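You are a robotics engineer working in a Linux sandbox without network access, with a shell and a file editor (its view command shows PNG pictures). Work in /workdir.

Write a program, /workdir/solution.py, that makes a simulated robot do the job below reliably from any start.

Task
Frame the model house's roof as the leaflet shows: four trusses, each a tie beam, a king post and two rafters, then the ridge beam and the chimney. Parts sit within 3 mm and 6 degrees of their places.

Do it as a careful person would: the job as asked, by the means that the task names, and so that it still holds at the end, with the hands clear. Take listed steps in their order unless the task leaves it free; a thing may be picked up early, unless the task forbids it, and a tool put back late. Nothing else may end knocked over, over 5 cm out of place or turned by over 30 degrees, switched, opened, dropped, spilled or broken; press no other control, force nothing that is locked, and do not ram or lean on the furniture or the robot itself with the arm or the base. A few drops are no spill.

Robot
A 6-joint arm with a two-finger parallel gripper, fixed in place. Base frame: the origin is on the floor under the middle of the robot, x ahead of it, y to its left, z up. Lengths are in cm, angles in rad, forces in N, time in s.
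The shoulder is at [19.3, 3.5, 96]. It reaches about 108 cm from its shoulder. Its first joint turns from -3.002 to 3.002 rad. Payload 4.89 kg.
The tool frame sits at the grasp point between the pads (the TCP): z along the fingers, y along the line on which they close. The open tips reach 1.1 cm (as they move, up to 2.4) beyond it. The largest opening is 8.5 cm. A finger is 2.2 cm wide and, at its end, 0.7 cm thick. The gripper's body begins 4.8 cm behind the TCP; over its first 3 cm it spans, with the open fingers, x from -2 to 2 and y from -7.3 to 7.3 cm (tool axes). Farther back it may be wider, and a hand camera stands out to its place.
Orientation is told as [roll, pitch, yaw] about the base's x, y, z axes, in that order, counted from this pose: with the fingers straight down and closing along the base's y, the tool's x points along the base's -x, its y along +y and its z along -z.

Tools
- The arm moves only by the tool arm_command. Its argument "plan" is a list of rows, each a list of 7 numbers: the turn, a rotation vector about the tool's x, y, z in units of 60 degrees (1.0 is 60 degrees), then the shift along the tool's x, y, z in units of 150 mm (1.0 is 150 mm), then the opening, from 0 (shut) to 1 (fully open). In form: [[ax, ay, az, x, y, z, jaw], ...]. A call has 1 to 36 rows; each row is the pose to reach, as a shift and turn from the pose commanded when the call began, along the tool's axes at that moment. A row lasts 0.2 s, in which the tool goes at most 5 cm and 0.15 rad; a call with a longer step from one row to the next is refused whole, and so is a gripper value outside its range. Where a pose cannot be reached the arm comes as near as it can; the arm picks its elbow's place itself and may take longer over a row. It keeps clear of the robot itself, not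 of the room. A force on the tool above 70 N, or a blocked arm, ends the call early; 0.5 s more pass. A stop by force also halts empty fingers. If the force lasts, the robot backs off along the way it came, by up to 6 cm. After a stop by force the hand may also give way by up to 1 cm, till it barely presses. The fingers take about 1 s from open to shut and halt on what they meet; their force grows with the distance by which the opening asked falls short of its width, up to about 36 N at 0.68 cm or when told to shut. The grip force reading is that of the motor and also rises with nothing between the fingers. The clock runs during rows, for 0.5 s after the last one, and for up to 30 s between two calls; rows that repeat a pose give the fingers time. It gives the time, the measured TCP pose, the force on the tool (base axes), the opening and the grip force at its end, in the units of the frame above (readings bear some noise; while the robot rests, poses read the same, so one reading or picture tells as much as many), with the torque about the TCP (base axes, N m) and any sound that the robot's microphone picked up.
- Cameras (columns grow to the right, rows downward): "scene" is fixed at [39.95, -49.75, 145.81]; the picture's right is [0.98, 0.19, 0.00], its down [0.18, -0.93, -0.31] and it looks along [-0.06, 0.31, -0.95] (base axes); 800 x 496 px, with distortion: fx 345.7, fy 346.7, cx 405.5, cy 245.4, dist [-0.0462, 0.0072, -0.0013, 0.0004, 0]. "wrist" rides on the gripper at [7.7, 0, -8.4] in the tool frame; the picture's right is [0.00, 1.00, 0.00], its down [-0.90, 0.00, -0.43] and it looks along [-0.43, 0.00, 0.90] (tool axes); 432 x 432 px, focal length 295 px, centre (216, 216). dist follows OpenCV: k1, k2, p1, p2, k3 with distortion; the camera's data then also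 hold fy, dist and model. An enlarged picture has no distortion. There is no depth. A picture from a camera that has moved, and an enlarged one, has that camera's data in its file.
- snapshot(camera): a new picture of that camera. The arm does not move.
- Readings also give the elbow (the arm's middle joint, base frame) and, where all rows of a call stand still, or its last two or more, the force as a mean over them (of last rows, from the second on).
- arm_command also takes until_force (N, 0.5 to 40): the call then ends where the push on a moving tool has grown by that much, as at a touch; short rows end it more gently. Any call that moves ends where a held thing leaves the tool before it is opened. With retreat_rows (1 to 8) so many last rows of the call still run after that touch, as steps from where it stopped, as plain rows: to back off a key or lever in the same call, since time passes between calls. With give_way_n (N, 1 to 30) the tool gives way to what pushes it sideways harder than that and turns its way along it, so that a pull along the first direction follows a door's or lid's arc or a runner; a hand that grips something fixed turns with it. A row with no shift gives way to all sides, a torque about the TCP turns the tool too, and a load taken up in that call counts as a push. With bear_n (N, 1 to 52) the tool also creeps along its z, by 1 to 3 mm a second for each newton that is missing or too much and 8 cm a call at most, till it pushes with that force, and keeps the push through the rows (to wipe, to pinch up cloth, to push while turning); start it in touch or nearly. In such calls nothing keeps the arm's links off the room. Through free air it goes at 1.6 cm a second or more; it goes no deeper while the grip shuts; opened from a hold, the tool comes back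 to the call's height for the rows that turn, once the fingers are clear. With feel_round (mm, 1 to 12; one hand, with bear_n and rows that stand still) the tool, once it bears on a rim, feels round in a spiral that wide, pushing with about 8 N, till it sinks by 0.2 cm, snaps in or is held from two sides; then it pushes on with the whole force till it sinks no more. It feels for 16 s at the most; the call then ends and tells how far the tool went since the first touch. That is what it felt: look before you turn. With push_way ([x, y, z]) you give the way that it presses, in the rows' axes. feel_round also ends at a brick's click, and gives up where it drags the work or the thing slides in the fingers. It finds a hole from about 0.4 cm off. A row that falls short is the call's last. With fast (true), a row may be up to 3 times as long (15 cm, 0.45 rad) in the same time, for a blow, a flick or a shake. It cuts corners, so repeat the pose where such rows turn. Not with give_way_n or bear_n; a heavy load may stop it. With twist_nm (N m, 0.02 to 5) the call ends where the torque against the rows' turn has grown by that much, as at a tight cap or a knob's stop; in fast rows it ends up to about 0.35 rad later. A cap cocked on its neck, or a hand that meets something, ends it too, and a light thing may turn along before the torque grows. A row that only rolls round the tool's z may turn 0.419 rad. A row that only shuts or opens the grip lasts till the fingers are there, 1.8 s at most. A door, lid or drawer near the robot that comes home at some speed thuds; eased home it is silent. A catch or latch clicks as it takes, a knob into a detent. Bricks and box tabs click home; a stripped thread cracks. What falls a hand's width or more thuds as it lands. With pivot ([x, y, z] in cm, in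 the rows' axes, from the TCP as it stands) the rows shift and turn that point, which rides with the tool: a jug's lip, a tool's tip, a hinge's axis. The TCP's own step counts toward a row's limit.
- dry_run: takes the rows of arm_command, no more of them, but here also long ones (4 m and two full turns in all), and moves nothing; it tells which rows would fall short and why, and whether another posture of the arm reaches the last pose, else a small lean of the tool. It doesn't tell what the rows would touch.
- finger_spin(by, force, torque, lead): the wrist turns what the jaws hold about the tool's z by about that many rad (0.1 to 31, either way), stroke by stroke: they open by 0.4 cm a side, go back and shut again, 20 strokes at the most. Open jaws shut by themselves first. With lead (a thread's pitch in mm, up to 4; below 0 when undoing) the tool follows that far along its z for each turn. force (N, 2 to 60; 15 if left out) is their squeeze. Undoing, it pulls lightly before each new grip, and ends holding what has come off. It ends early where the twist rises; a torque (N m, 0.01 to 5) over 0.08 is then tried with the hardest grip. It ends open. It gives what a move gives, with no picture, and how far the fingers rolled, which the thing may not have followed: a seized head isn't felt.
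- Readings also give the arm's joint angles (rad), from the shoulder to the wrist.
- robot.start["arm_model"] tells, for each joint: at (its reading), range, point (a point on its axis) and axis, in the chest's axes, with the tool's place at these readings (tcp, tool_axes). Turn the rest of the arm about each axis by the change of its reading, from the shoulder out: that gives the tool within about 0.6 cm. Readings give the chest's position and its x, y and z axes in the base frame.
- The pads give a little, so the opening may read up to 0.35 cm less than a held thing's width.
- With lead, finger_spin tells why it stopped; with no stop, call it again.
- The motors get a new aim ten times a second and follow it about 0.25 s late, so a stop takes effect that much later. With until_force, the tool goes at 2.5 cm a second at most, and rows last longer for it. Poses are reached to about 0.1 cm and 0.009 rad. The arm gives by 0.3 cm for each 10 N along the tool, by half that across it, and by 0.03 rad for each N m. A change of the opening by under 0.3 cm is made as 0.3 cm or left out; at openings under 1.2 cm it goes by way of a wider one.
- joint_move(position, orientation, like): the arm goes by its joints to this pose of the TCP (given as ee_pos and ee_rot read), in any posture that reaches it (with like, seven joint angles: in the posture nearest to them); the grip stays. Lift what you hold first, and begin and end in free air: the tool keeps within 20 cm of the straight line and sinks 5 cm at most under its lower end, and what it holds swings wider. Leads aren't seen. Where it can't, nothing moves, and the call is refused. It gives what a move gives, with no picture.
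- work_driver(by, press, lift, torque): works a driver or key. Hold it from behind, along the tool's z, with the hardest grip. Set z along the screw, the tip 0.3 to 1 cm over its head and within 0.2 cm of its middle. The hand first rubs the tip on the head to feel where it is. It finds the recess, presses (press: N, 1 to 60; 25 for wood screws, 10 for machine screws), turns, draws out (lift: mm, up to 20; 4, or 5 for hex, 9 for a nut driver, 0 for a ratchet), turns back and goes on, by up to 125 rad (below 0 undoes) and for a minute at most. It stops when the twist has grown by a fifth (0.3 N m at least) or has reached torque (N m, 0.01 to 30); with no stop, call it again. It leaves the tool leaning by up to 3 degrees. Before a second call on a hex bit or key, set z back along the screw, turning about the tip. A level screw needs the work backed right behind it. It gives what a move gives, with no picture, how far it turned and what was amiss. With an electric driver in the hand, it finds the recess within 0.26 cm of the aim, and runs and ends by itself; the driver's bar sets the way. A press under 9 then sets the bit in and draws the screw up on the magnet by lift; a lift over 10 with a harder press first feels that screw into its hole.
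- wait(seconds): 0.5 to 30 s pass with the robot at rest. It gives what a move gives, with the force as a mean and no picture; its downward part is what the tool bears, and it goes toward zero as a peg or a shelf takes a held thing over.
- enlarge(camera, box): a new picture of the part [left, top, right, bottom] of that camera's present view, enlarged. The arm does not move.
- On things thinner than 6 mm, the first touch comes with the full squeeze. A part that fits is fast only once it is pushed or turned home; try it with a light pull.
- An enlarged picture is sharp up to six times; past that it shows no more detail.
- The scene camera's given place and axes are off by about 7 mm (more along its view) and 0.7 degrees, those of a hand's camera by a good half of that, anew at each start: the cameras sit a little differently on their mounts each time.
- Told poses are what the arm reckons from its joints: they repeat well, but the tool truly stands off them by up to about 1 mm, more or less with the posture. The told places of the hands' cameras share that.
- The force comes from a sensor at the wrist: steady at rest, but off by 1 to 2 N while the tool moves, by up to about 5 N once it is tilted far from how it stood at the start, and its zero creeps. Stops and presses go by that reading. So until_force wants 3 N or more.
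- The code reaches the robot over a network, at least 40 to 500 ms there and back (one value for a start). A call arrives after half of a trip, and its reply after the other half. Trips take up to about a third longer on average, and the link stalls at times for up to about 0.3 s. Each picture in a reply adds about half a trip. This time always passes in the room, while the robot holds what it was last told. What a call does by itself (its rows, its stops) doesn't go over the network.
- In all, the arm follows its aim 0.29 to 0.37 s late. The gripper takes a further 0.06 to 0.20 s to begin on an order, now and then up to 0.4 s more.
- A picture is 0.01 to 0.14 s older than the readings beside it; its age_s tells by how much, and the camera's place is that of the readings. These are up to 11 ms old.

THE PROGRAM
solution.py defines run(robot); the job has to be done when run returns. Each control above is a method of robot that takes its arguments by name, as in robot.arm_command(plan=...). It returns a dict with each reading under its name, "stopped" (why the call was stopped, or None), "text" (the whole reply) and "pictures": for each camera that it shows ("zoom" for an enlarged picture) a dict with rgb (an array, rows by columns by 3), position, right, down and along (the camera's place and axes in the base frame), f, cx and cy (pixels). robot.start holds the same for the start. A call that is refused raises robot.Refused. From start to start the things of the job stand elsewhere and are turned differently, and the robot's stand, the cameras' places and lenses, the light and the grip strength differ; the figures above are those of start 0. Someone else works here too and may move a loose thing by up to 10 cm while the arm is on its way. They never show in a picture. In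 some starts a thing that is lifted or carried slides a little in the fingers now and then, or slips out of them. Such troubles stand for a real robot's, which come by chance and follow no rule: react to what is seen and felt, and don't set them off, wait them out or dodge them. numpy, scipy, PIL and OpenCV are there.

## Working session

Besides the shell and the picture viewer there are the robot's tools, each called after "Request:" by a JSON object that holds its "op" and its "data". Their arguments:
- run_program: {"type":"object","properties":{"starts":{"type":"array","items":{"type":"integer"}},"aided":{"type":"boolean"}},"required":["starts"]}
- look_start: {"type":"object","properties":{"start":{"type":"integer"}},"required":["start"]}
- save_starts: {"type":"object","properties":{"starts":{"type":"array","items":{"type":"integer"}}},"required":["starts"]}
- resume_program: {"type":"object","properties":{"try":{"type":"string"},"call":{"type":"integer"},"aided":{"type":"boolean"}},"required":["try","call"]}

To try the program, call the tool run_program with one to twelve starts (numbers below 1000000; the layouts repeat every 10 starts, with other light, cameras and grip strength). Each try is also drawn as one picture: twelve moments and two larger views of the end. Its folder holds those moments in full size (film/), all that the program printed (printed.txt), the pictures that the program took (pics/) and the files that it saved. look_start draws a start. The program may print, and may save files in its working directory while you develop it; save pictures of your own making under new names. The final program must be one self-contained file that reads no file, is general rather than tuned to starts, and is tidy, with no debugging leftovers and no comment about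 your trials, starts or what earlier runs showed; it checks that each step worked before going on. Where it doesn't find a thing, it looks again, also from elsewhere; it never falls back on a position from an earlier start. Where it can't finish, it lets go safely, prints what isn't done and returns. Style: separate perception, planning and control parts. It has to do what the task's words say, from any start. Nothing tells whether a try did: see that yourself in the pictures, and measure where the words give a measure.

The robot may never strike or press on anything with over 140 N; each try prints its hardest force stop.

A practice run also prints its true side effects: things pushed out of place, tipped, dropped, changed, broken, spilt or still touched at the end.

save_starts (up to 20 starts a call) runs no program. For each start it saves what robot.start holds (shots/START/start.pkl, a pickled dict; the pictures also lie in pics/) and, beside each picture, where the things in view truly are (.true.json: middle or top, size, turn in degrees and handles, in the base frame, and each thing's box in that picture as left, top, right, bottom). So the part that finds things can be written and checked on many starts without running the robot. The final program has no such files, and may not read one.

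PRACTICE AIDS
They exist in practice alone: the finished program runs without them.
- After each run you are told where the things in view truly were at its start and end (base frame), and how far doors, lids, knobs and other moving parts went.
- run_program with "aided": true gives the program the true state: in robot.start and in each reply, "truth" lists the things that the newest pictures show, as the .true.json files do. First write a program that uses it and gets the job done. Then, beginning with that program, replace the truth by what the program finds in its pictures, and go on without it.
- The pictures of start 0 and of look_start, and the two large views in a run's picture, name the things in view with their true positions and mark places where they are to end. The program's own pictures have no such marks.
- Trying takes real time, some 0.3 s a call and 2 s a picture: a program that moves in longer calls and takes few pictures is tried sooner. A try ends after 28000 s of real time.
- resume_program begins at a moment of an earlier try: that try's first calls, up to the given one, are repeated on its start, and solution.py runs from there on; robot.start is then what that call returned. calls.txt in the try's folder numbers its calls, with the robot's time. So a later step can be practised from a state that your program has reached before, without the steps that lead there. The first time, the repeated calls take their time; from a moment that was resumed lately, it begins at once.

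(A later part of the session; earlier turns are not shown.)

```bash
cd /workdir; wc -l src/*.py dev/*.py; cat src/00_head.py src/10_geometry.py src/20_kit.py
```

```text
   17 src/00_head.py
  200 src/10_geometry.py
  162 src/20_kit.py
  190 src/30_fit.py
  196 src/32_find.py
  133 src/34_scene.py
  167 src/40_motion.py
   80 src/60_control.py
   57 dev/basic.py
   10 dev/det.py
   12 dev/f1.py
   17 dev/f2.py
   45 dev/f3.py
   26 dev/f4.py
   87 dev/fitcore.py
   21 dev/g1.py
   11 dev/g2.py
   51 dev/lib.py
    4 dev/load.py
   39 dev/models_param.py
   14 dev/mont.py
   16 dev/ortho.py
    6 dev/see.py
    9 dev/sub.py
   19 dev/survey_run.py
    6 dev/t.py
   13 dev/x_lag.py
 1608 total
"""Frames the model house's roof in the leaflet's order.

Four tie beams, four king posts, the four rafters on the chimney's side, the other four, the ridge
beam and the chimney. A part that lies the wrong way for its place is first stood in a square socket
and taken anew.

The file runs from geometry and the kit's drawings over perception, planning and control to the job
itself. Lengths are in cm, angles in rad. A pose is a 4 x 4 matrix.
"""
import functools
import itertools

import cv2
import numpy as np
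from scipy.spatial import ConvexHull, cKDTree
from scipy.spatial.transform import Rotation


# ======================================================================================================
# Geometry
# ======================================================================================================

X, Y, Z = np.eye(3)
DEG = np.pi / 180
inv = np.linalg.inv


def unit(v):
    v = np.asarray(v, float)
    return v / np.maximum(np.linalg.norm(v, axis=-1, keepdims=True), 1e-12)


def pose(rotation=np.eye(3), position=(0, 0, 0)):
    T = np.eye(4)
    T[:3, :3], T[:3, 3] = rotation, position
    return T


def shift(*position):
    return pose(position=np.ravel(position))


def turn(axis, angle=1.0):
    return pose(cv2.Rodrigues(np.asarray(axis, float) * angle)[0])


def frame(y, z, position=(0, 0, 0)):
    """The pose with this z axis whose y axis lies as near to y as it can."""
    z = unit(z)
    x = unit(np.cross(y, z))
    return pose(np.column_stack([x, np.cross(z, x), z]), position)


def apply(T, points):
    return np.asarray(points, float) @ T[:3, :3].T + T[:3, 3]


def rotation_vector(T):
    return Rotation.from_matrix(T[:3, :3]).as_rotvec()


def apart(A, B):
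    """Distance and angle between two poses."""
    cosine = (np.trace(A[:3, :3].T @ B[:3, :3]) - 1) / 2
    return np.linalg.norm(A[:3, 3] - B[:3, 3]), np.arccos(np.clip(cosine, -1, 1))


def blend(A, B, share):
    return pose((A @ turn(rotation_vector(inv(A) @ B), share))[:3, :3], A[:3, 3] + share * (B[:3, 3] - A[:3, 3]))


def box(x0, x1, y0, y1, z0, z1):
    return np.array(list(itertools.product((x0, x1), (y0, y1), (z0, z1))), float)


def prism(outline, half_width):
    """An outline in the x-z plane, drawn out along y."""
    return np.array([(x, y, z) for x, z in outline for y in (-half_width, half_width)], float)


def rings(x, y, levels, sides=20):
    """A round, upright solid through circles given as (radius, height)."""
    angles = np.arange(sides) * 2 * np.pi / sides
    return np.array([(x + r * np.cos(a), y + r * np.sin(a), z) for r, z in levels for a in angles])


def scattered(points, count):
    """So many of the points, each as far as can be from those before it."""
    distance, chosen = np.linalg.norm(points - points.mean(0), axis=1), []
    for _ in range(count):
        chosen.append(points[distance.argmax()])
        to_last = np.linalg.norm(points - chosen[-1], axis=1)
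        distance = np.minimum(distance, to_last) if len(chosen) > 1 else to_last
    return np.array(chosen)


def faces_of(points):
    """Planes (n, d) of a convex hull, with n . p + d <= 0 inside, and its edges as (i, j, n1, n2)."""
    hull = ConvexHull(points)
    edges = {}
    for a, neighbours in enumerate(hull.neighbors):
        for b in neighbours:
            if hull.equations[a, :3] @ hull.equations[b, :3] < 0.9999:
                ends = tuple(sorted(set(hull.simplices[a]) & set(hull.simplices[b])))
                edges[ends] = (*ends, hull.equations[a, :3], hull.equations[b, :3])
    first = np.unique(np.round(hull.equations, 5) + 0.0, axis=0, return_index=True)[1]
    return hull.equations[first], [edges[key] for key in sorted(edges)]


def steps(a, b, spacing):
    """Evenly spaced points between two points, the ends left out."""
    count = int(np.ceil(np.linalg.norm(b - a) / spacing))
    return a + np.outer((np.arange(count) + 0.5) / count, b - a)


class Shape:
    """A rigid body made of convex blocks and round pegs, with the rims of holes drawn on its faces.

    blocks and pegs are lists of corner points; a rim is (closed outline, normal of its face).
    """

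    def __init__(self, blocks, pegs=(), rims=(), spacing=0.23):
        self.hulls = [np.asarray(points, float) for points in (*blocks, *pegs)]
        self.block_count = len(blocks)
        described = [faces_of(points) for points in self.hulls]
        self.planes = [planes for planes, _ in described]
        self.corners = np.vstack(self.hulls)
        self.centre = (self.corners.min(0) + self.corners.max(0)) / 2
        self.radius = np.linalg.norm(self.corners - self.centre, axis=1).max()
        self.balls = np.array([(*p.mean(0), np.linalg.norm(p - p.mean(0), axis=1).max()) for p in self.hulls])
        self.thickness = np.array([np.ptp(points, axis=0).min() for points in self.hulls])
        self._sample_edges(described, rims, spacing)
        self._sample_surface(described)

    def depth(self, points, skip=None):
        """About the distance of points from the body; below zero inside."""
        found = [(points @ planes[:, :3].T + planes[:, 3]).max(1) for k, planes in enumerate(self.planes) if k != skip]
        return np.min(found, axis=0) if found else np.full(len(points), np.inf)

    def _exposed(self, k, point, normal, other):
        """The normal of the surface that truly meets an edge of block k where a neighbour hides its own."""
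        for j, planes in enumerate(self.planes[:self.block_count]):
            height = planes[:, :3] @ point + planes[:, 3]
            through = planes[np.abs(height) < 0.01, :3]
            if j != k and height.max() < 0.01 and len(through) and (through @ normal).min() < -0.99:
                beside = through[(through @ normal > -0.99) & (through @ other > 0.3)]
                return beside[0] if len(beside) else -normal
        return normal

    def _sample_edges(self, described, rims, spacing):
        rows = []
        for k, (points, (_, edges)) in enumerate(zip(self.hulls, described)):
            is_peg = k >= self.block_count
            for i, j, n1, n2 in edges:
                along = unit(points[j] - points[i])
                for p in steps(points[i], points[j], 0.13 if is_peg else spacing):
                    if is_peg:
                        if p[2] > points[:, 2].min() + 0.01:
                            rows.append((*p, *along, *n1, *n2, PEG, k))
                        continue
                    m1, m2 = self._exposed(k, p, n1, n2), self._exposed(k, p, n2, n1)
                    if m1 @ m2 < 0.99:
                        rows.append((*p, *along, *m1, *m2, CORNER, k))
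        for outline, normal in rims:
            for a, b in zip(outline, np.roll(outline, -1, axis=0)):
                rows += [(*p, *unit(b - a), *normal, *normal, RIM, 0) for p in steps(a, b, 0.13)]
        self._edges = np.array(rows)
        self.keep_edges(slice(None))

    def keep_edges(self, which):
        self._edges = self._edges[which]
        self.edge_points, self.edge_along, self.edge_n1, self.edge_n2 = np.split(self._edges[:, :12], 4, axis=1)
        self.edge_kind, self.edge_hull = self._edges[:, 12:].astype(int).T

    def _sample_surface(self, described):
        found, spacing = [], max(0.35, self.radius / 45)
        for k, (points, (planes, edges)) in enumerate(zip(self.hulls, described)):
            if k >= self.block_count:
                low, high = points.min(0), points.max(0)
                cloud = rings(*(low + high)[:2] / 2, [((high - low)[0] / 2, z) for z in
                                                      np.arange(high[2], low[2], -spacing)], 6)
            else:
                grid = np.stack(np.meshgrid(*[np.arange(a + 0.05, b, spacing) for a, b in
                                              zip(points.min(0), points.max(0))]), -1).reshape(-1, 3)
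                height = grid @ planes[:, :3].T + planes[:, 3]
                nearest, below = height.argmax(1), height.max(1)
                skin = (grid - below[:, None] * planes[nearest, :3])[(below < 0) & (below > -spacing)]
                cloud = np.vstack([points, skin, *[steps(points[i], points[j], spacing) for i, j, _, _ in edges]])
            found.append(cloud[self.depth(cloud, skip=k) > -0.02])
        self.surface = np.vstack(found)

    def meet(self, k, eye, rays, inset=0.0):
        """How far along each ray from the eye, in the body's own frame, hull k begins; infinite where it is missed."""
        planes = self.planes[k]
        rate = rays @ planes[:, :3].T
        meet = -(planes[:, :3] @ eye + planes[:, 3] + inset) / np.where(np.abs(rate) < 1e-9, 1e-9, rate)
        enter = np.where(rate <= -1e-9, meet, 0).max(-1)
        return np.where(enter < np.where(rate > -1e-9, meet, np.inf).min(-1), enter, np.inf)

    def hides(self, T, eye, points):
        """Which of the points this body, standing at T, hides from the eye."""
        back = inv(T)
        eye, points = apply(back, eye), apply(back, points)
        length = np.linalg.norm(points - eye, axis=1)
        rays = (points - eye) / length[:, None]
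        to_balls = self.balls[:, :3] - eye
        reach = rays @ to_balls.T
        near = ((to_balls ** 2).sum(1) - reach ** 2 < self.balls[:, 3] ** 2) & (reach - self.balls[:, 3] < length[:, None])
        hidden = np.zeros(len(points), bool)
        for k in np.flatnonzero(near.any(0)):
            which = np.flatnonzero(near[:, k])
            hidden[which] |= self.meet(k, eye, rays[which], 0.015) < length[which] - 0.03
        return hidden


CORNER, PEG, RIM = range(3)


# ======================================================================================================
# The kit: what its pieces look like, how they can rest and where they belong
# ======================================================================================================

TRUSS_Y = (-9.0, -3.0, 3.0, 9.0)
WALL_X, WALL_TOP, WALL_DOWEL_TOP = 9.2, 5.0, 7.7
SOCKET_X, SOCKET_TOP, HOLDER_TOP, SOCKET_DEPTH = -12.4, 3.0, 2.0, 2.0
POST_TENON, POST_ARM_TOP, POST_ARM_X, POST_TOP = 1.2, 4.75, 1.8, 8.5
POST_PITCH, STAND_TOP, RACK_PLATE = 4.7, 1.8, 0.6
RAFTER_END, RAFTER_TOP, RAFTER_BLOCK = 4.775, 2.6, 1.6
FOOT_KNEE, HEAD_KNEE = RAFTER_END - 2.1, -RAFTER_END + 1.85
FOOT_HOLE, HEAD_HOLE = RAFTER_END - 1.2, -RAFTER_END + 0.95
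RAFTER_RISE = 2 * RAFTER_TOP - RAFTER_BLOCK
RAFTER_SLOPE = np.arctan2(RAFTER_RISE, FOOT_KNEE - HEAD_KNEE)
CHIMNEY_TENON = 1.95
LEAFLET_DEPTH = 14.6


def dowel(x, y, z0, z1, radius=0.28):
    return rings(x, y, [(radius, z0), (radius, z1 - 0.22), (radius / 2, z1)])


def round_hole(x, z, side, radius=0.32):
    return rings(x, 0, [(radius, z)], 16), side * Z


def square_hole(x, z, side, half):
    return np.array([(x + a * half, b * half, z) for a, b in ((-1, -1), (1, -1), (1, 1), (-1, 1))]), side * Z


def house_shape():
    """Origin on the table midway between the walls; the chimney's socket lies towards -x."""
    walls = [box(x - 0.8, x + 0.8, -10.5, 10.5, 1, WALL_TOP) for x in (-WALL_X, WALL_X)]
    socket = box(SOCKET_X - 1.7, SOCKET_X + 1.7, -2.2, 2.2, 1, SOCKET_TOP)
    dowels = [dowel(x, y, WALL_TOP, WALL_DOWEL_TOP) for x in (-WALL_X, WALL_X) for y in TRUSS_Y]
    return Shape([box(-15, 11.5, -11.5, 11.5, 0, 1), *walls, socket], dowels,
                 [square_hole(SOCKET_X, SOCKET_TOP, 1, 0.84)], 0.37)


def tie_shape():
    rims = [rim for s in (1, -1) for rim in (round_hole(-WALL_X, 0.7 * s, s, 0.31), round_hole(WALL_X, 0.7 * s, s, 0.31),
                                             square_hole(0, 0.7 * s, s, 0.41))]
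    return Shape([box(-10.4, 10.4, -0.7, 0.7, -0.7, 0.7)], rims=rims, spacing=0.37)


def ridge_shape():
    rims = [round_hole(x, 0.75 * s, s, 0.33) for s in (1, -1) for x in TRUSS_Y]
    return Shape([box(-10.8, 10.8, -0.75, 0.75, -0.75, 0.75)], rims=rims, spacing=0.37)


def post_shape():
    """Origin at the end of the tenon; the arms reach along x."""
    arms = [prism([(0.74 * s, 2.8), (2.7 * s, 4.1), (2.7 * s, POST_ARM_TOP), (0.74 * s, POST_ARM_TOP)], 0.7)
            for s in (-1, 1)]
    dowels = [dowel(0, 0, POST_TOP, 9.8)] + [dowel(s * POST_ARM_X, 0, POST_ARM_TOP, 5.92) for s in (-1, 1)]
    return Shape([box(-0.74, 0.74, -0.7, 0.7, POST_TENON, POST_TOP), *arms,
                  box(-0.38, 0.38, -0.38, 0.38, 0, POST_TENON)], dowels)


def rafter_shape():
    """Origin in the middle; the foot, which is the longer block, lies towards +x and -z."""
    low, high, block = -RAFTER_TOP, RAFTER_TOP, RAFTER_BLOCK
    bar = prism([(FOOT_KNEE, low), (FOOT_KNEE, low + block), (HEAD_KNEE, high), (HEAD_KNEE, high - block)], 0.7)
    rims = [round_hole(FOOT_HOLE, low, -1), round_hole(FOOT_HOLE, low + block, 1),
            round_hole(HEAD_HOLE, high, 1), round_hole(HEAD_HOLE, high - block, -1)]
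    return Shape([box(FOOT_KNEE, RAFTER_END, -0.7, 0.7, low, low + block), bar,
                  box(-RAFTER_END, HEAD_KNEE, -0.7, 0.7, high - block, high)], rims=rims, spacing=0.19)


def chimney_shape():
    """Origin at the end of the tenon; the broad sides face along x."""
    return Shape([box(-1.38, 1.38, -1.78, 1.78, CHIMNEY_TENON, 12.45), box(-1.6, 1.6, -2, 2, 12.45, 13),
                  box(-0.8, 0.8, -0.8, 0.8, 0, CHIMNEY_TENON)])


def rack_shape():
    pins = [dowel(x, (i - 1.5) * POST_PITCH, z, z + 0.6, 0.2) for i in range(4) for x, z in ((-3.4, RACK_PLATE), (3.95, 4.2))]
    return Shape([box(-5.03, 5.9, -9.5, 9.5, 0, RACK_PLATE), box(3.16, 4.75, -9.5, 9.5, RACK_PLATE, 4.2)], pins, spacing=0.37)


def stand_shape():
    return Shape([box(-3, 3, -9.5, 9.5, 0, 0.4), box(-2, 2, -9.5, 9.5, 0.4, STAND_TOP)], spacing=0.37)


def holder_shape():
    return Shape([box(-2.2, 2.2, -2.2, 2.2, 0, HOLDER_TOP)], rims=[square_hole(0, HOLDER_TOP, 1, 0.87)])


def leaflet_shape():
    """Origin in the middle of the lower edge; the sheet leans towards +x."""
    sheet = prism([(0, 0.3), (0.3, 0.15), (LEAFLET_DEPTH + 0.3, 27.85), (LEAFLET_DEPTH, 28)], 21)
    return Shape([sheet, box(0.4, LEAFLET_DEPTH, -21, 21, 0, 0.3)], spacing=0.8)


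SHAPES = {"house": house_shape(), "tie": tie_shape(), "ridge": ridge_shape(), "post": post_shape(),
          "rafter": rafter_shape(), "chimney": chimney_shape(), "rack": rack_shape(), "stand": stand_shape(),
          "holder": holder_shape(), "leaflet": leaflet_shape()}
COUNTS = {"house": 1, "leaflet": 1, "chimney": 1, "post": 4, "stand": 1, "rack": 2, "holder": 1, "tie": 4, "ridge": 1,
          "rafter": 8}
PARTS = ("tie", "post", "rafter", "ridge", "chimney")


class Body:
    """One thing in the room, or one that rides with the hand."""

    def __init__(self, kind, T, shape=None, rides=False):
        self.kind, self.T, self.shape, self.rides = kind, T, shape or SHAPES[kind], rides
        self.flat, self.merit = True, 1.0

    @property
    def middle(self):
        return apply(self.T, self.shape.centre)


# The hand, in the tool frame

PAD_THICKNESS = 0.1


def fingertip(gap):
    """How far the tips reach beyond the TCP."""
    return min(2.4, 1.1 + np.sqrt(5.715 ** 2 - (gap / 2 - 0.46) ** 2) - 4.28)


def hand_boxes(gap):
    """Boxes that enclose the hand, as (pose, half sizes); those of the fingers stand on the +y side only."""
    def upright(x, y0, y1, z0, z1):
        return shift(0, (y0 + y1) / 2, (z0 + z1) / 2), np.array([x, (y1 - y0) / 2, (z1 - z0) / 2])

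    def link(a, b, x, radius):
        a, b = np.r_[0, a], np.r_[0, b]
        return frame(np.cross(b - a, X), b - a, (a + b) / 2), np.array([x, radius, np.linalg.norm(b - a) / 2 + 0.7 * radius])

    side, tip = gap / 2, fingertip(gap)
    swing = np.arctan2(3.76, 4.3) - np.arcsin((side - 0.46) / 5.715)
    knuckle = (3.06 + 3.15 * np.cos(swing) + 0.41 * np.sin(swing), -8.32 + 3.15 * np.sin(swing) - 0.41 * np.cos(swing))
    heel, root = (side + 2.55, tip - 5.05), (side + 0.8, tip - 4.45)
    return [upright(1.1, side, side + 0.7, tip - 3.8, tip), upright(1.0, side + 0.7, side + 1.35, tip - 4.4, tip - 0.7),
            link(root, heel, 1.35, 0.65), link(heel, knuckle, 1.4, 0.7), link((1.27, -7.67), root, 1.95, 0.6),
            upright(2.0, -4.0, 4.0, -7.8, -4.8), upright(3.8, -4.3, 4.3, -14.2, -7.4),
            (shift(8.2, 0, -9.5) @ turn(Y, -0.445), np.array([1.8, 1.8, 1.5])),
            (shift(-5.0, 0, -9.6), np.array([1.9, 1.9, 2.1])),
            (shift(5.4, 0, -11.0) @ turn(Y, -0.445), np.array([2.2, 0.7, 0.7]))]


@functools.lru_cache(None)
def hand_shape(gap, margin=0.1):
    corners = [apply(T, box(*np.outer(half + margin, (-1, 1)).ravel())) for T, half in hand_boxes(gap)[:6]]
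    return Shape(corners + [points * (1, -1, 1) for points in corners[:5]], spacing=0.5)



def pads_shape(gap):
    """The two fingertips, with only the straight edges that frame their black gripping faces."""
    tip = fingertip(gap)
    shape = Shape([box(-1.1, 1.1, s * gap / 2, s * (gap / 2 + 0.7), tip - 3.8, tip) for s in (-1, 1)], spacing=0.1)
    x, y, z = shape.edge_points.T
    kept = (np.abs(y) < gap / 2 + 0.01) & (z > tip - 3.3) & ((np.abs(x) < 0.7) | (z < tip - 0.4))
    y += PAD_THICKNESS * np.sign(y) * (x > 1.09)
    shape.keep_edges(kept)
    return shape
```

```bash
cd /workdir; cat src/30_fit.py src/32_find.py
```

```text
# ======================================================================================================
# Perception: pictures, and laying a drawing over them
# ======================================================================================================

BRIGHTNESS_AND_HUES = np.array([[1 / 3, 1 / 3, 1 / 3], [1, -1, 0], [0.5, 0.5, -1]], np.float32).T
POSTURE_ERROR, BY_PAINT = 0.05, 0.5
FLAT = np.array([1.0, 1.0, 0.02, 0.001, 0.001, 0.3])
FREE = np.array([1.0, 1.0, 0.7, 0.25, 0.25, 0.3])


def camera_pose(picture):
    axes = np.column_stack([picture["right"], picture["down"], picture["along"]])
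    return pose(Rotation.from_matrix(axes).as_matrix(), picture["position"])


class Lens:
    """What all pictures of the hand camera share: its seat on the tool and the colour that it gives the table."""

    def __init__(self, picture, tool):
        self.told, self.error = inv(tool) @ camera_pose(picture), np.eye(4)
        self.f, self.size = picture["f"], picture["rgb"].shape[1]
        self.table_colour = None

    @property
    def seat(self):
        return self.told @ self.error


class View:
    """One picture. offset is how far the hand truly stood off its told place."""

    def __init__(self, picture, lens, tool, gap):
        self.lens, self.told, self.offset = lens, camera_pose(picture), np.zeros(3)
        self.rgb, self.f = picture["rgb"], picture["f"]
        self.centre = np.array([picture["cx"], picture["cy"]]) - 0.5
        self.size = np.array(self.rgb.shape[1::-1])
        self.tool, self.gap = tool, gap
        self.riders = [Body("hand", tool, hand_shape(round(gap, 1)), rides=True)]
        self.tones = cv2.GaussianBlur(self.rgb.astype(np.float32), (0, 0), 0.8) @ BRIGHTNESS_AND_HUES
        self.sketches = {}

    @property
    def T(self):
        return self.told @ self.lens.error

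    def paints(self):
        return paint_shares(self.rgb, self.lens.table_colour)

    def place(self, body):
        """Where the hand, at this picture's posture, would have to reckon the body to be."""
        return body.T if body.rides else shift(-self.offset) @ body.T

    def project(self, points):
        """Pixels and depths of points."""
        seen = apply(inv(self.T), points)
        return seen[..., :2] / np.maximum(seen[..., 2:], 0.01) * self.f + self.centre, seen[..., 2]

    def rays(self, pixels):
        """Directions through pixels, one unit deep."""
        flat = (pixels - self.centre) / self.f
        return np.concatenate([flat, np.ones_like(flat[..., :1])], -1) @ self.T[:3, :3].T

    def shows(self, points, blockers):
        """Which points lie in the picture with nothing in front of them."""
        pixels, depth = self.project(points)
        shown = (pixels > 4).all(1) & (pixels < self.size - 5).all(1) & (depth > 1)
        eye = self.T[:3, 3]
        for body in blockers if shown.any() else ():
            to_body, which = body.middle - eye, np.flatnonzero(shown)
            if len(which) and (np.linalg.norm(np.cross(unit(points[which] - eye), to_body), axis=1) < body.shape.radius).any():
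                shown[which] = ~body.shape.hides(body.T, eye, points[which])
        return shown


class Trace:
    """The edges of one body that one view should show, and where the picture has them."""

    def __init__(self, view, body, others):
        self.view, self.body, shape = view, body, body.shape
        to_eye = apply(inv(body.T), view.T[:3, 3]) - shape.edge_points
        thickness = shape.thickness[shape.edge_hull] * view.f / np.linalg.norm(to_eye, axis=1)
        grazing = np.clip(3 / thickness, 0.06, 0.3) * (shape.edge_kind != PEG)
        one, other = ((unit(to_eye) * normal).sum(1) > grazing for normal in (shape.edge_n1, shape.edge_n2))
        which = np.flatnonzero(np.where(shape.edge_kind == PEG, one != other, one | other))
        blockers = [body] + [b for b in (*view.riders, *others) if b is not body and body.kind != "pads"]
        self.which = which[view.shows(apply(body.T, shape.edge_points[which]), blockers)]
        self.outline = (one != other)[self.which]
        self.telling = self.outline | (shape.edge_kind[self.which] == RIM)

    def search(self, reach):
        """Looks across each edge, reach cm to either side, for the nearest clear step.

        From afar that is where the body's paint ends, from near by it is any step in tone.
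        """
        view, T, shape = self.view, self.view.place(self.body), self.body.shape
        self.points = apply(T, shape.edge_points[self.which])
        self.pixels, depth = view.project(self.points)
        self.scale = view.f / np.maximum(depth, 1)
        along, outward = (view.project(self.points + 0.01 * way[self.which] @ T[:3, :3].T)[0] - self.pixels
                          for way in (shape.edge_along, shape.edge_n1 + shape.edge_n2))
        self.length = np.minimum(1, 100 * np.linalg.norm(along, axis=1) / self.scale)
        along = unit(along)
        self.across = along[:, ::-1] * (1, -1)
        self.across *= np.where((self.across * outward).sum(1) < 0, -1, 1)[:, None]
        self.reach = np.clip(reach * self.scale, 2.0, 60)[:, None]
        span = np.arange(-int(self.reach.max()) - 3, int(self.reach.max()) + 4)
        line = self.pixels[:, None] + span[:, None] * self.across[:, None]

        def profile(layer, zoom=1.0):
            return sum(cv2.remap(layer, (zoom * (line + side * along[:, None])).astype(np.float32), None, cv2.INTER_LINEAR,
                                 borderMode=cv2.BORDER_REPLICATE) for side in (-1.5, 0, 1.5)) / 3

        if reach > BY_PAINT:
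            paint = profile(view.paints[LOOKS[self.body.kind][0]], 0.5)
            painted = (shape.edge_hull == 0) if self.body.kind in TWO_TONED else shape.edge_kind == CORNER
            step = 0.5 * np.maximum(paint[:, :-2] - paint[:, 2:], 0) * (self.outline & painted[self.which])[:, None]
        else:
            tones = profile(view.tones)
            step = np.linalg.norm(tones[:, 2:] - tones[:, :-2], axis=2) / (tones[:, 1:-1, 0] + 30)
        before, here, after, span = step[:, :-2], step[:, 1:-1], step[:, 2:], span[2:-2]
        merit = ((here >= before) & (here > after) & (np.abs(span) <= self.reach)) * np.minimum(here, 0.2)
        best = np.arange(len(merit)), (merit * np.exp(-(span / self.reach) ** 2)).argmax(1)
        before, here, after = before[best], here[best], after[best]
        self.miss = span[best[1]] + np.clip((before - after) / np.minimum(before - 2 * here + after, -1e-9) / 2, -0.5, 0.5)
        self.clarity = (merit[best] > 0) * here ** 4 / (here ** 4 + 0.07 ** 4)
        return self

    @property
    def noise(self):
        return np.hypot(0.55, 0.025 * self.scale)


def traces(bodies, views, others):
    found = [Trace(view, body, others) for view in views for body in bodies if not body.rides or body in view.riders]
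    return [trace for trace in found if len(trace.which) >= 5]


def fit(spreads, views, others, reaches, axes=np.eye(3), drift=POSTURE_ERROR, lens_spread=None):
    """Moves bodies till their edges lie on those of the pictures.

    spreads tells for each body how far off it may be: three shifts and three turns, in the given axes.
    The views' offsets are found along with them, and so is the camera's seat if it has a lens_spread.
    """
    bodies, lens = list(spreads), views[0].lens
    first_view = 6 * len(bodies)
    first_lens = first_view + 3 * len(views)
    spread = np.concatenate([*spreads.values(), np.full(3 * len(views), drift),
                             np.zeros(6) if lens_spread is None else lens_spread])
    stiffness = 1 / np.maximum(spread, 1e-6) ** 2
    moved, found = np.zeros(len(spread)), None
    moved[first_view:first_lens] = np.ravel([view.offset for view in views]) * (drift > 0)
    for reach in reaches:
        found = found or traces(bodies, views, [body for body in {*bodies, *others} if not body.rides])
        normal, pull = np.diag(stiffness), -stiffness * moved
        for trace in found:
            view, body = trace.search(reach).view, trace.body
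            seen = apply(inv(view.T), trace.points)
            slope = np.column_stack([trace.across, -(trace.across * seen[:, :2]).sum(1) / seen[:, 2]]) * trace.scale[:, None]
            world = slope @ view.T[:3, :3].T
            J = np.hstack([world @ axes, np.cross(trace.points - body.middle, world) @ axes, -world * (not body.rides),
                           -slope, -np.cross(seen, slope)])
            tolerance = np.maximum(trace.noise, trace.reach[:, 0] / (1.5 if reach > BY_PAINT else 3))
            weight = trace.clarity * trace.length / (1 + (trace.miss / tolerance) ** 2) / (2 * trace.noise) ** 2
            slots = np.r_[6 * bodies.index(body) + np.arange(6), first_view + 3 * views.index(view) + np.arange(3),
                          first_lens + np.arange(6)]
            normal[np.ix_(slots, slots)] += J.T @ (J * weight[:, None])
            pull[slots] += J.T @ (weight * trace.miss)
        change = np.linalg.solve(normal, pull)
        moved += change
        for body, step in zip(bodies, change[:first_view].reshape(-1, 6)):
            body.T = shift(body.middle + axes @ step[:3]) @ turn(axes @ step[3:]) @ shift(-body.middle) @ body.T
        for view, step in zip(views, change[first_view:first_lens].reshape(-1, 3)):
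            view.offset = view.offset + step
        if lens_spread is not None:
            lens.error = lens.error @ shift(change[-6:-3]) @ turn(change[-3:])
        if reach > 0.25:
            found = None


def agreement(body, views, others):
    """The share of a body's outline that the pictures bear out, and the share of it that they could."""
    good = total = 0.0
    for trace in traces([body], views, others):
        weight = trace.search(0.12).length * trace.telling
        good += (weight * trace.clarity / (1 + (trace.miss / (1.5 * trace.noise)) ** 4)).sum()
        total += weight.sum()
    return good / max(total, 1e-9), total / (0.25 * (body.shape.edge_kind != PEG).sum())


# ======================================================================================================
# Perception: finding things by their colour
# ======================================================================================================

# Logarithms of red over green, green over blue and brightness, each against the table's; and their spreads.
PAINTS = {"grey": ((0.0, 0.0, -0.1), (0.04, 0.05, 0.22)), "white": ((0.04, 0.09, 0.6), (0.04, 0.06, 0.2)),
          "pale": ((0.13, 0.29, 0.5), (0.035, 0.07, 0.35)), "tan": ((0.26, 0.36, 0.1), (0.04, 0.07, 0.35)),
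          "red": ((0.51, 0.41, -0.25), (0.06, 0.07, 0.35)), "brick": ((0.58, 0.22, -0.6), (0.08, 0.05, 0.35)),
          "dark": ((0.3, 0.25, -0.85), (0.08, 0.08, 0.25)), "black": ((0.0, 0.05, -0.9), (0.08, 0.08, 0.3))}
# For each kind: its own paint, the paints of what may be in front of it, and the fineness of the search in cm.
LOOKS = {"house": ("pale", (), 1.0), "leaflet": ("white", ("pale", "tan", "red", "brick", "dark"), 1.5),
         "chimney": ("brick", ("white",), 0.5), "post": ("dark", ("tan",), 0.4), "stand": ("tan", ("dark",), 0.5),
         "rack": ("tan", ("red",), 0.7), "holder": ("tan", ("red",), 0.4), "tie": ("pale", (), 0.45),
         "ridge": ("white", (), 0.45), "rafter": ("red", (), 0.4), "pads": ("black", (), 0)}
TWO_TONED = ("house", "leaflet", "chimney")
ALSO_PAINTED = {"house": ("white", "tan"), "leaflet": tuple(PAINTS), "chimney": ("red", "dark", "white"),
                "post": ("brick", "red", "tan"), "stand": ("pale",), "rack": ("pale", "dark"),
                "holder": ("pale", "dark"), "tie": ("white", "tan"), "ridge": (), "rafter": ("brick", "dark", "tan"),
                "hand": tuple(PAINTS)}
LONG_AXIS = {"tie": X, "ridge": X, "post": Z, "chimney": Z, "rafter": unit((FOOT_HOLE - HEAD_HOLE, 0, -RAFTER_RISE))}
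LOOKALIKES = {"tie": turn(X, np.pi / 2), "ridge": turn(X, np.pi / 2), "rafter": turn(Y, np.pi)}


def log_colours(rgb):
    red, green, blue = np.moveaxis(np.log(np.asarray(rgb, np.float32) + 4), -1, 0)
    return np.stack([red - green, green - blue, green], -1)


def table_colour(views):
    """The table is the least yellow of the broad, evenly lit stretches below the hand."""
    colours = np.vstack([log_colours(cv2.blur(view.rgb, (5, 5))[:260:4, ::4]).reshape(-1, 3) for view in views])
    colours = colours[np.abs(colours[:, 2] - np.median(colours[:, 2])) < 0.5]
    warmth = colours[:, 0] + colours[:, 1]
    return np.median(colours[warmth < np.percentile(warmth, 25)], axis=0)


def paint_shares(rgb, table):
    """For every second pixel, how likely each paint is."""
    colours = log_colours(cv2.GaussianBlur(rgb, (0, 0), 0.8)[::2, ::2]) - table
    bare = (np.abs(colours) < (0.04, 0.05, 0.4)).all(-1)
    colours[..., 2] -= np.median(colours[bare, 2]) if bare.mean() > 0.1 else 0
    likely = np.array([(1 + (((colours - mean) / spread) ** 2).sum(-1) / 8) ** -5.5 for mean, spread in PAINTS.values()])
    return dict(zip(PAINTS, (likely / (likely.sum(0) + 1e-4)).astype(np.float32)))


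def sketch(view, body):
    """The depth of a body at every second pixel of a view; infinite where it is not."""
    T = view.place(body)
    if body not in view.sketches or not np.array_equal(view.sketches[body][0], T):
        depths, back = np.full(view.size[::-1] // 2, np.inf, np.float32), inv(T)
        for k, corners in enumerate(body.shape.hulls):
            pixels, depth = view.project(apply(T, corners))
            (u0, v0), (u1, v1) = np.clip([pixels.min(0) / 2, pixels.max(0) / 2 + 1], 0, view.size // 2).astype(int)
            if u1 > u0 and v1 > v0 and depth.max() > 1:
                rays = view.rays(2.0 * np.stack(np.meshgrid(np.arange(u0, u1), np.arange(v0, v1)), -1)) @ back[:3, :3].T
                window = depths[v0:v1, u0:u1]
                np.minimum(window, body.shape.meet(k, apply(back, view.T[:3, 3]), rays), out=window)
        view.sketches[body] = T.copy(), depths if np.isfinite(depths).any() else None
    return view.sketches[body][1]


def votes(view, kind, known):
    """Pixel by pixel: how much speaks for an unknown thing of a kind, and the depth at which known things begin."""
    paint, in_front, _ = LOOKS[kind]
    shares = view.paints
    nearest, explained = np.full_like(shares[paint], 999), np.zeros(shares[paint].shape, np.uint8)
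    for body in (*known, *view.riders):
        depths = sketch(view, body) if body.kind != "pads" else None
        if depths is not None:
            nearest = np.minimum(nearest, depths)
            if paint in ALSO_PAINTED[body.kind] or paint == LOOKS[body.kind][0]:
                explained |= np.isfinite(depths)
    share = shares[paint]
    if kind == "ridge":
        width = int(2 * view.f / (view.T[2, 3] - known[0].T[2, 3])) + 2
        share = cv2.morphologyEx(share, cv2.MORPH_TOPHAT, np.ones((width, width)))
    against = 1 - share - 0.8 * sum(shares[other] for other in in_front)
    return share * (1 - cv2.dilate(explained, np.ones((3, 3)))) - 1.3 * against, cv2.erode(nearest, np.ones((3, 3)))


class Volume:
    """A grid of cells over the table that holds the views' mean vote for an unknown thing in each."""

    def __init__(self, views, kind, known, low, high):
        self.cell, self.low = LOOKS[kind][2], np.array(low, float)
        nx, ny, nz = np.ceil((high - self.low) / self.cell).astype(int) + 1
        total, count = np.zeros((2, nz, ny, nx), np.float32)
        for view in views:
            vote, nearest = votes(view, kind, known)
            blur = max(0.3, self.cell * view.f / np.linalg.norm(view.T[2, 3] - low[2]) / 5)
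            layers = np.dstack([cv2.GaussianBlur(vote, (0, 0), blur), nearest])
            lens = np.array([[view.f / 2, 0, view.centre[0] / 2], [0, view.f / 2, view.centre[1] / 2], [0, 0, 1]])
            matrix = lens @ (inv(view.T) @ pose(self.cell * np.eye(3), self.low))[:3]
            slant = (matrix[2, 0] * np.arange(nx) + matrix[2, 1] * np.arange(ny)[:, None]).astype(np.float32)
            for level in range(nz):
                plane = np.column_stack([matrix[:, :2], matrix[:, 3] + level * matrix[:, 2]])
                warped = cv2.warpPerspective(layers, plane, (int(nx), int(ny)), flags=cv2.INTER_NEAREST | cv2.WARP_INVERSE_MAP)
                depth = slant + np.float32(plane[2, 2])
                seen = (depth > 3) & (depth < warped[..., 1] + 1.5 * self.cell)
                total[level] += warped[..., 0] * seen
                count[level] += seen
        self.values = total / (count + 0.4)

    def best(self, cells, attitudes, probes, ring, count):
        """The best poses that put a body's middle in one of the cells, turned by one of the attitudes."""
        pad = int(np.linalg.norm(ring, axis=1).max() / self.cell) + 2
        values = np.pad(self.values, ((1, 1), (pad, pad), (pad, pad)))
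        values[0] = -1
        strides = np.array([1, values.shape[2], values.shape[1] * values.shape[2]])
        weights = np.r_[np.full(len(probes), 1 / len(probes)), np.full(len(ring), -0.3 / len(ring))].astype(np.float32)
        offsets = np.round(np.vstack([probes, ring]) @ attitudes.transpose(0, 2, 1) / self.cell) @ strides
        offsets, starts = offsets.T.astype(np.int32), ((cells + (pad, pad, 1)) @ strides).astype(np.int32)
        score = sum(values.take(starts[:, None] + offsets[k], mode="clip") for k in range(4)).ravel() * weights[0]
        pairs, done = np.arange(len(score)), 4
        for keep, upto in ((150000, 14), (15000, len(weights)), (count, len(weights))):
            if len(pairs) > keep:
                kept = np.argpartition(-score, keep)[:keep]
                pairs, score = pairs[kept], score[kept]
            where, how = np.divmod(pairs, len(attitudes))
            for k in range(done, upto):
                score += weights[k] * values.take(starts[where] + offsets[k, how], mode="clip")
            done = upto
        order = np.argsort(-score)
        return score[order], attitudes[how[order]], self.low + self.cell * cells[where[order]]


@functools.lru_cache(None)
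def probes_of(kind):
    """Points, counted from its middle, where a thing shows its own paint; and points around it that do not."""
    shape, cell = SHAPES[kind], LOOKS[kind][2]
    low, high = shape.corners.min(0), shape.corners.max(0)
    cloud = np.random.default_rng(0).uniform(low - 2.5 * cell, high + 2.5 * cell, (60000, 3))
    depth = shape.depth(cloud)
    inside, around = depth < -min(0.2, cell / 2), (depth > 1.3 * cell) & (depth < 2 * cell)
    x, y, z = cloud.T
    if kind == "house":
        inside &= (z < 1) & ((np.abs(x) < WALL_X - 2.5) | (x < SOCKET_X) & (np.abs(y) > 4))
        around = around & (z > 0) & (z < 1) | (depth < 0) & (z > WALL_TOP - 1)
    elif kind == "leaflet":
        inside, around = (depth < 0) & (z > 1) & (z < 18), (depth > 2) & (z > 0) & (z < 1) & (x < 0)
    elif kind == "chimney":
        inside &= (z > CHIMNEY_TENON) & (z < 9)
        around &= z < 9
    elif kind not in PARTS:
        inside &= (np.hypot(x, y) > 1.5) | (kind != "holder")
        around &= (z > 0) & (z < high[2])
    return scattered(cloud[inside], 48) - shape.centre, scattered(cloud[around], 48) - shape.centre


@functools.lru_cache(None)
def attitudes_of(kind, any_way):
    """The ways in which a thing may be turned: as it was laid out, or any way at all."""
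    step = min(10 * DEG, 1.5 * LOOKS[kind][2] / SHAPES[kind].radius)
    yaws = np.array([turn(Z, yaw)[:3, :3] for yaw in np.arange(0, 2 * np.pi, step)])
    if not any_way:
        return yaws[:len(yaws) // (1 if kind in ("house", "rack", "leaflet") else 2) + 1]
    axis = LONG_AXIS[kind]
    level = inv(frame(Y, axis) @ turn(Y, -np.pi / 2))
    rolls = {"rafter": np.arange(0, 360, 22.5), "post": np.arange(0, 180, 22.5), "chimney": (0, 45, 90, 135)}.get(kind, (0,))
    pitches = np.arange(0, 50 * DEG, 1.3 * step)
    pitches = np.r_[pitches, -pitches[1:], -np.pi / 2] if axis is Z else pitches
    return np.vstack([yaws @ (turn(Y, pitch) @ turn(X, roll * DEG) @ level)[:3, :3] for pitch in pitches for roll in rolls])


def guesses(views, kind, known, low, high, any_way):
    """Poses at which an unknown thing of a kind may stand, in groups of rivals, the likeliest group first."""
    shape, (probes, ring) = SHAPES[kind], probes_of(kind)
    volume = Volume(views, kind, known, low, high)
    levels = np.arange(len(volume.values))
    if not any_way and kind != "house":
        levels = np.round([(shape.centre[2] - shape.corners[:, 2].min() + RACK_PLATE * (kind == "post")) / volume.cell]).astype(int)
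    size = 2 * int(min(shape.radius / 2, 1 if kind in LONG_AXIS else 9) / volume.cell) + 1
    height = 0 if any_way else int(np.round(np.median(probes[:, 2]) / volume.cell))
    levels = levels[(levels + height >= 0) & (levels + height < len(volume.values))]
    promise = np.array([cv2.blur(np.maximum(volume.values[level + height], 0), (size, size)) for level in levels])
    promise -= 0.01 * volume.cell * levels[:, None, None] * any_way
    attitudes = attitudes_of(kind, any_way)
    first = np.argsort(-promise, axis=None)[:min((promise > 0.08).sum(), 8000000 // len(attitudes))]
    if not len(first):
        return
    z, y, x = np.unravel_index(first, promise.shape)
    scores, turns, middles = volume.best(np.column_stack([x, y, levels[z]]), attitudes, probes, ring, 4000)
    points = probes[:24] @ turns.transpose(0, 2, 1) + middles[:, None]
    left = scores > 0.2
    while left.any():
        leader = left.argmax()
        distance = np.linalg.norm(middles - middles[leader], axis=1)
        rivals, group = np.flatnonzero(left & (distance < 2.5) & (scores > 0.7 * scores[leader])), []
        while len(rivals) and len(group) < (6 if any_way else 3):
            group.append(pose(turns[rivals[0]], middles[rivals[0]]) @ shift(-shape.centre))
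            taken = cKDTree(probes @ turns[rivals[0]].T + middles[rivals[0]])
            rivals = rivals[taken.query(points[rivals])[0].max(1) > 0.2 * shape.radius ** 0.5 + 2 * volume.cell]
        yield scores[leader], group
        left &= distance > 2.5
```

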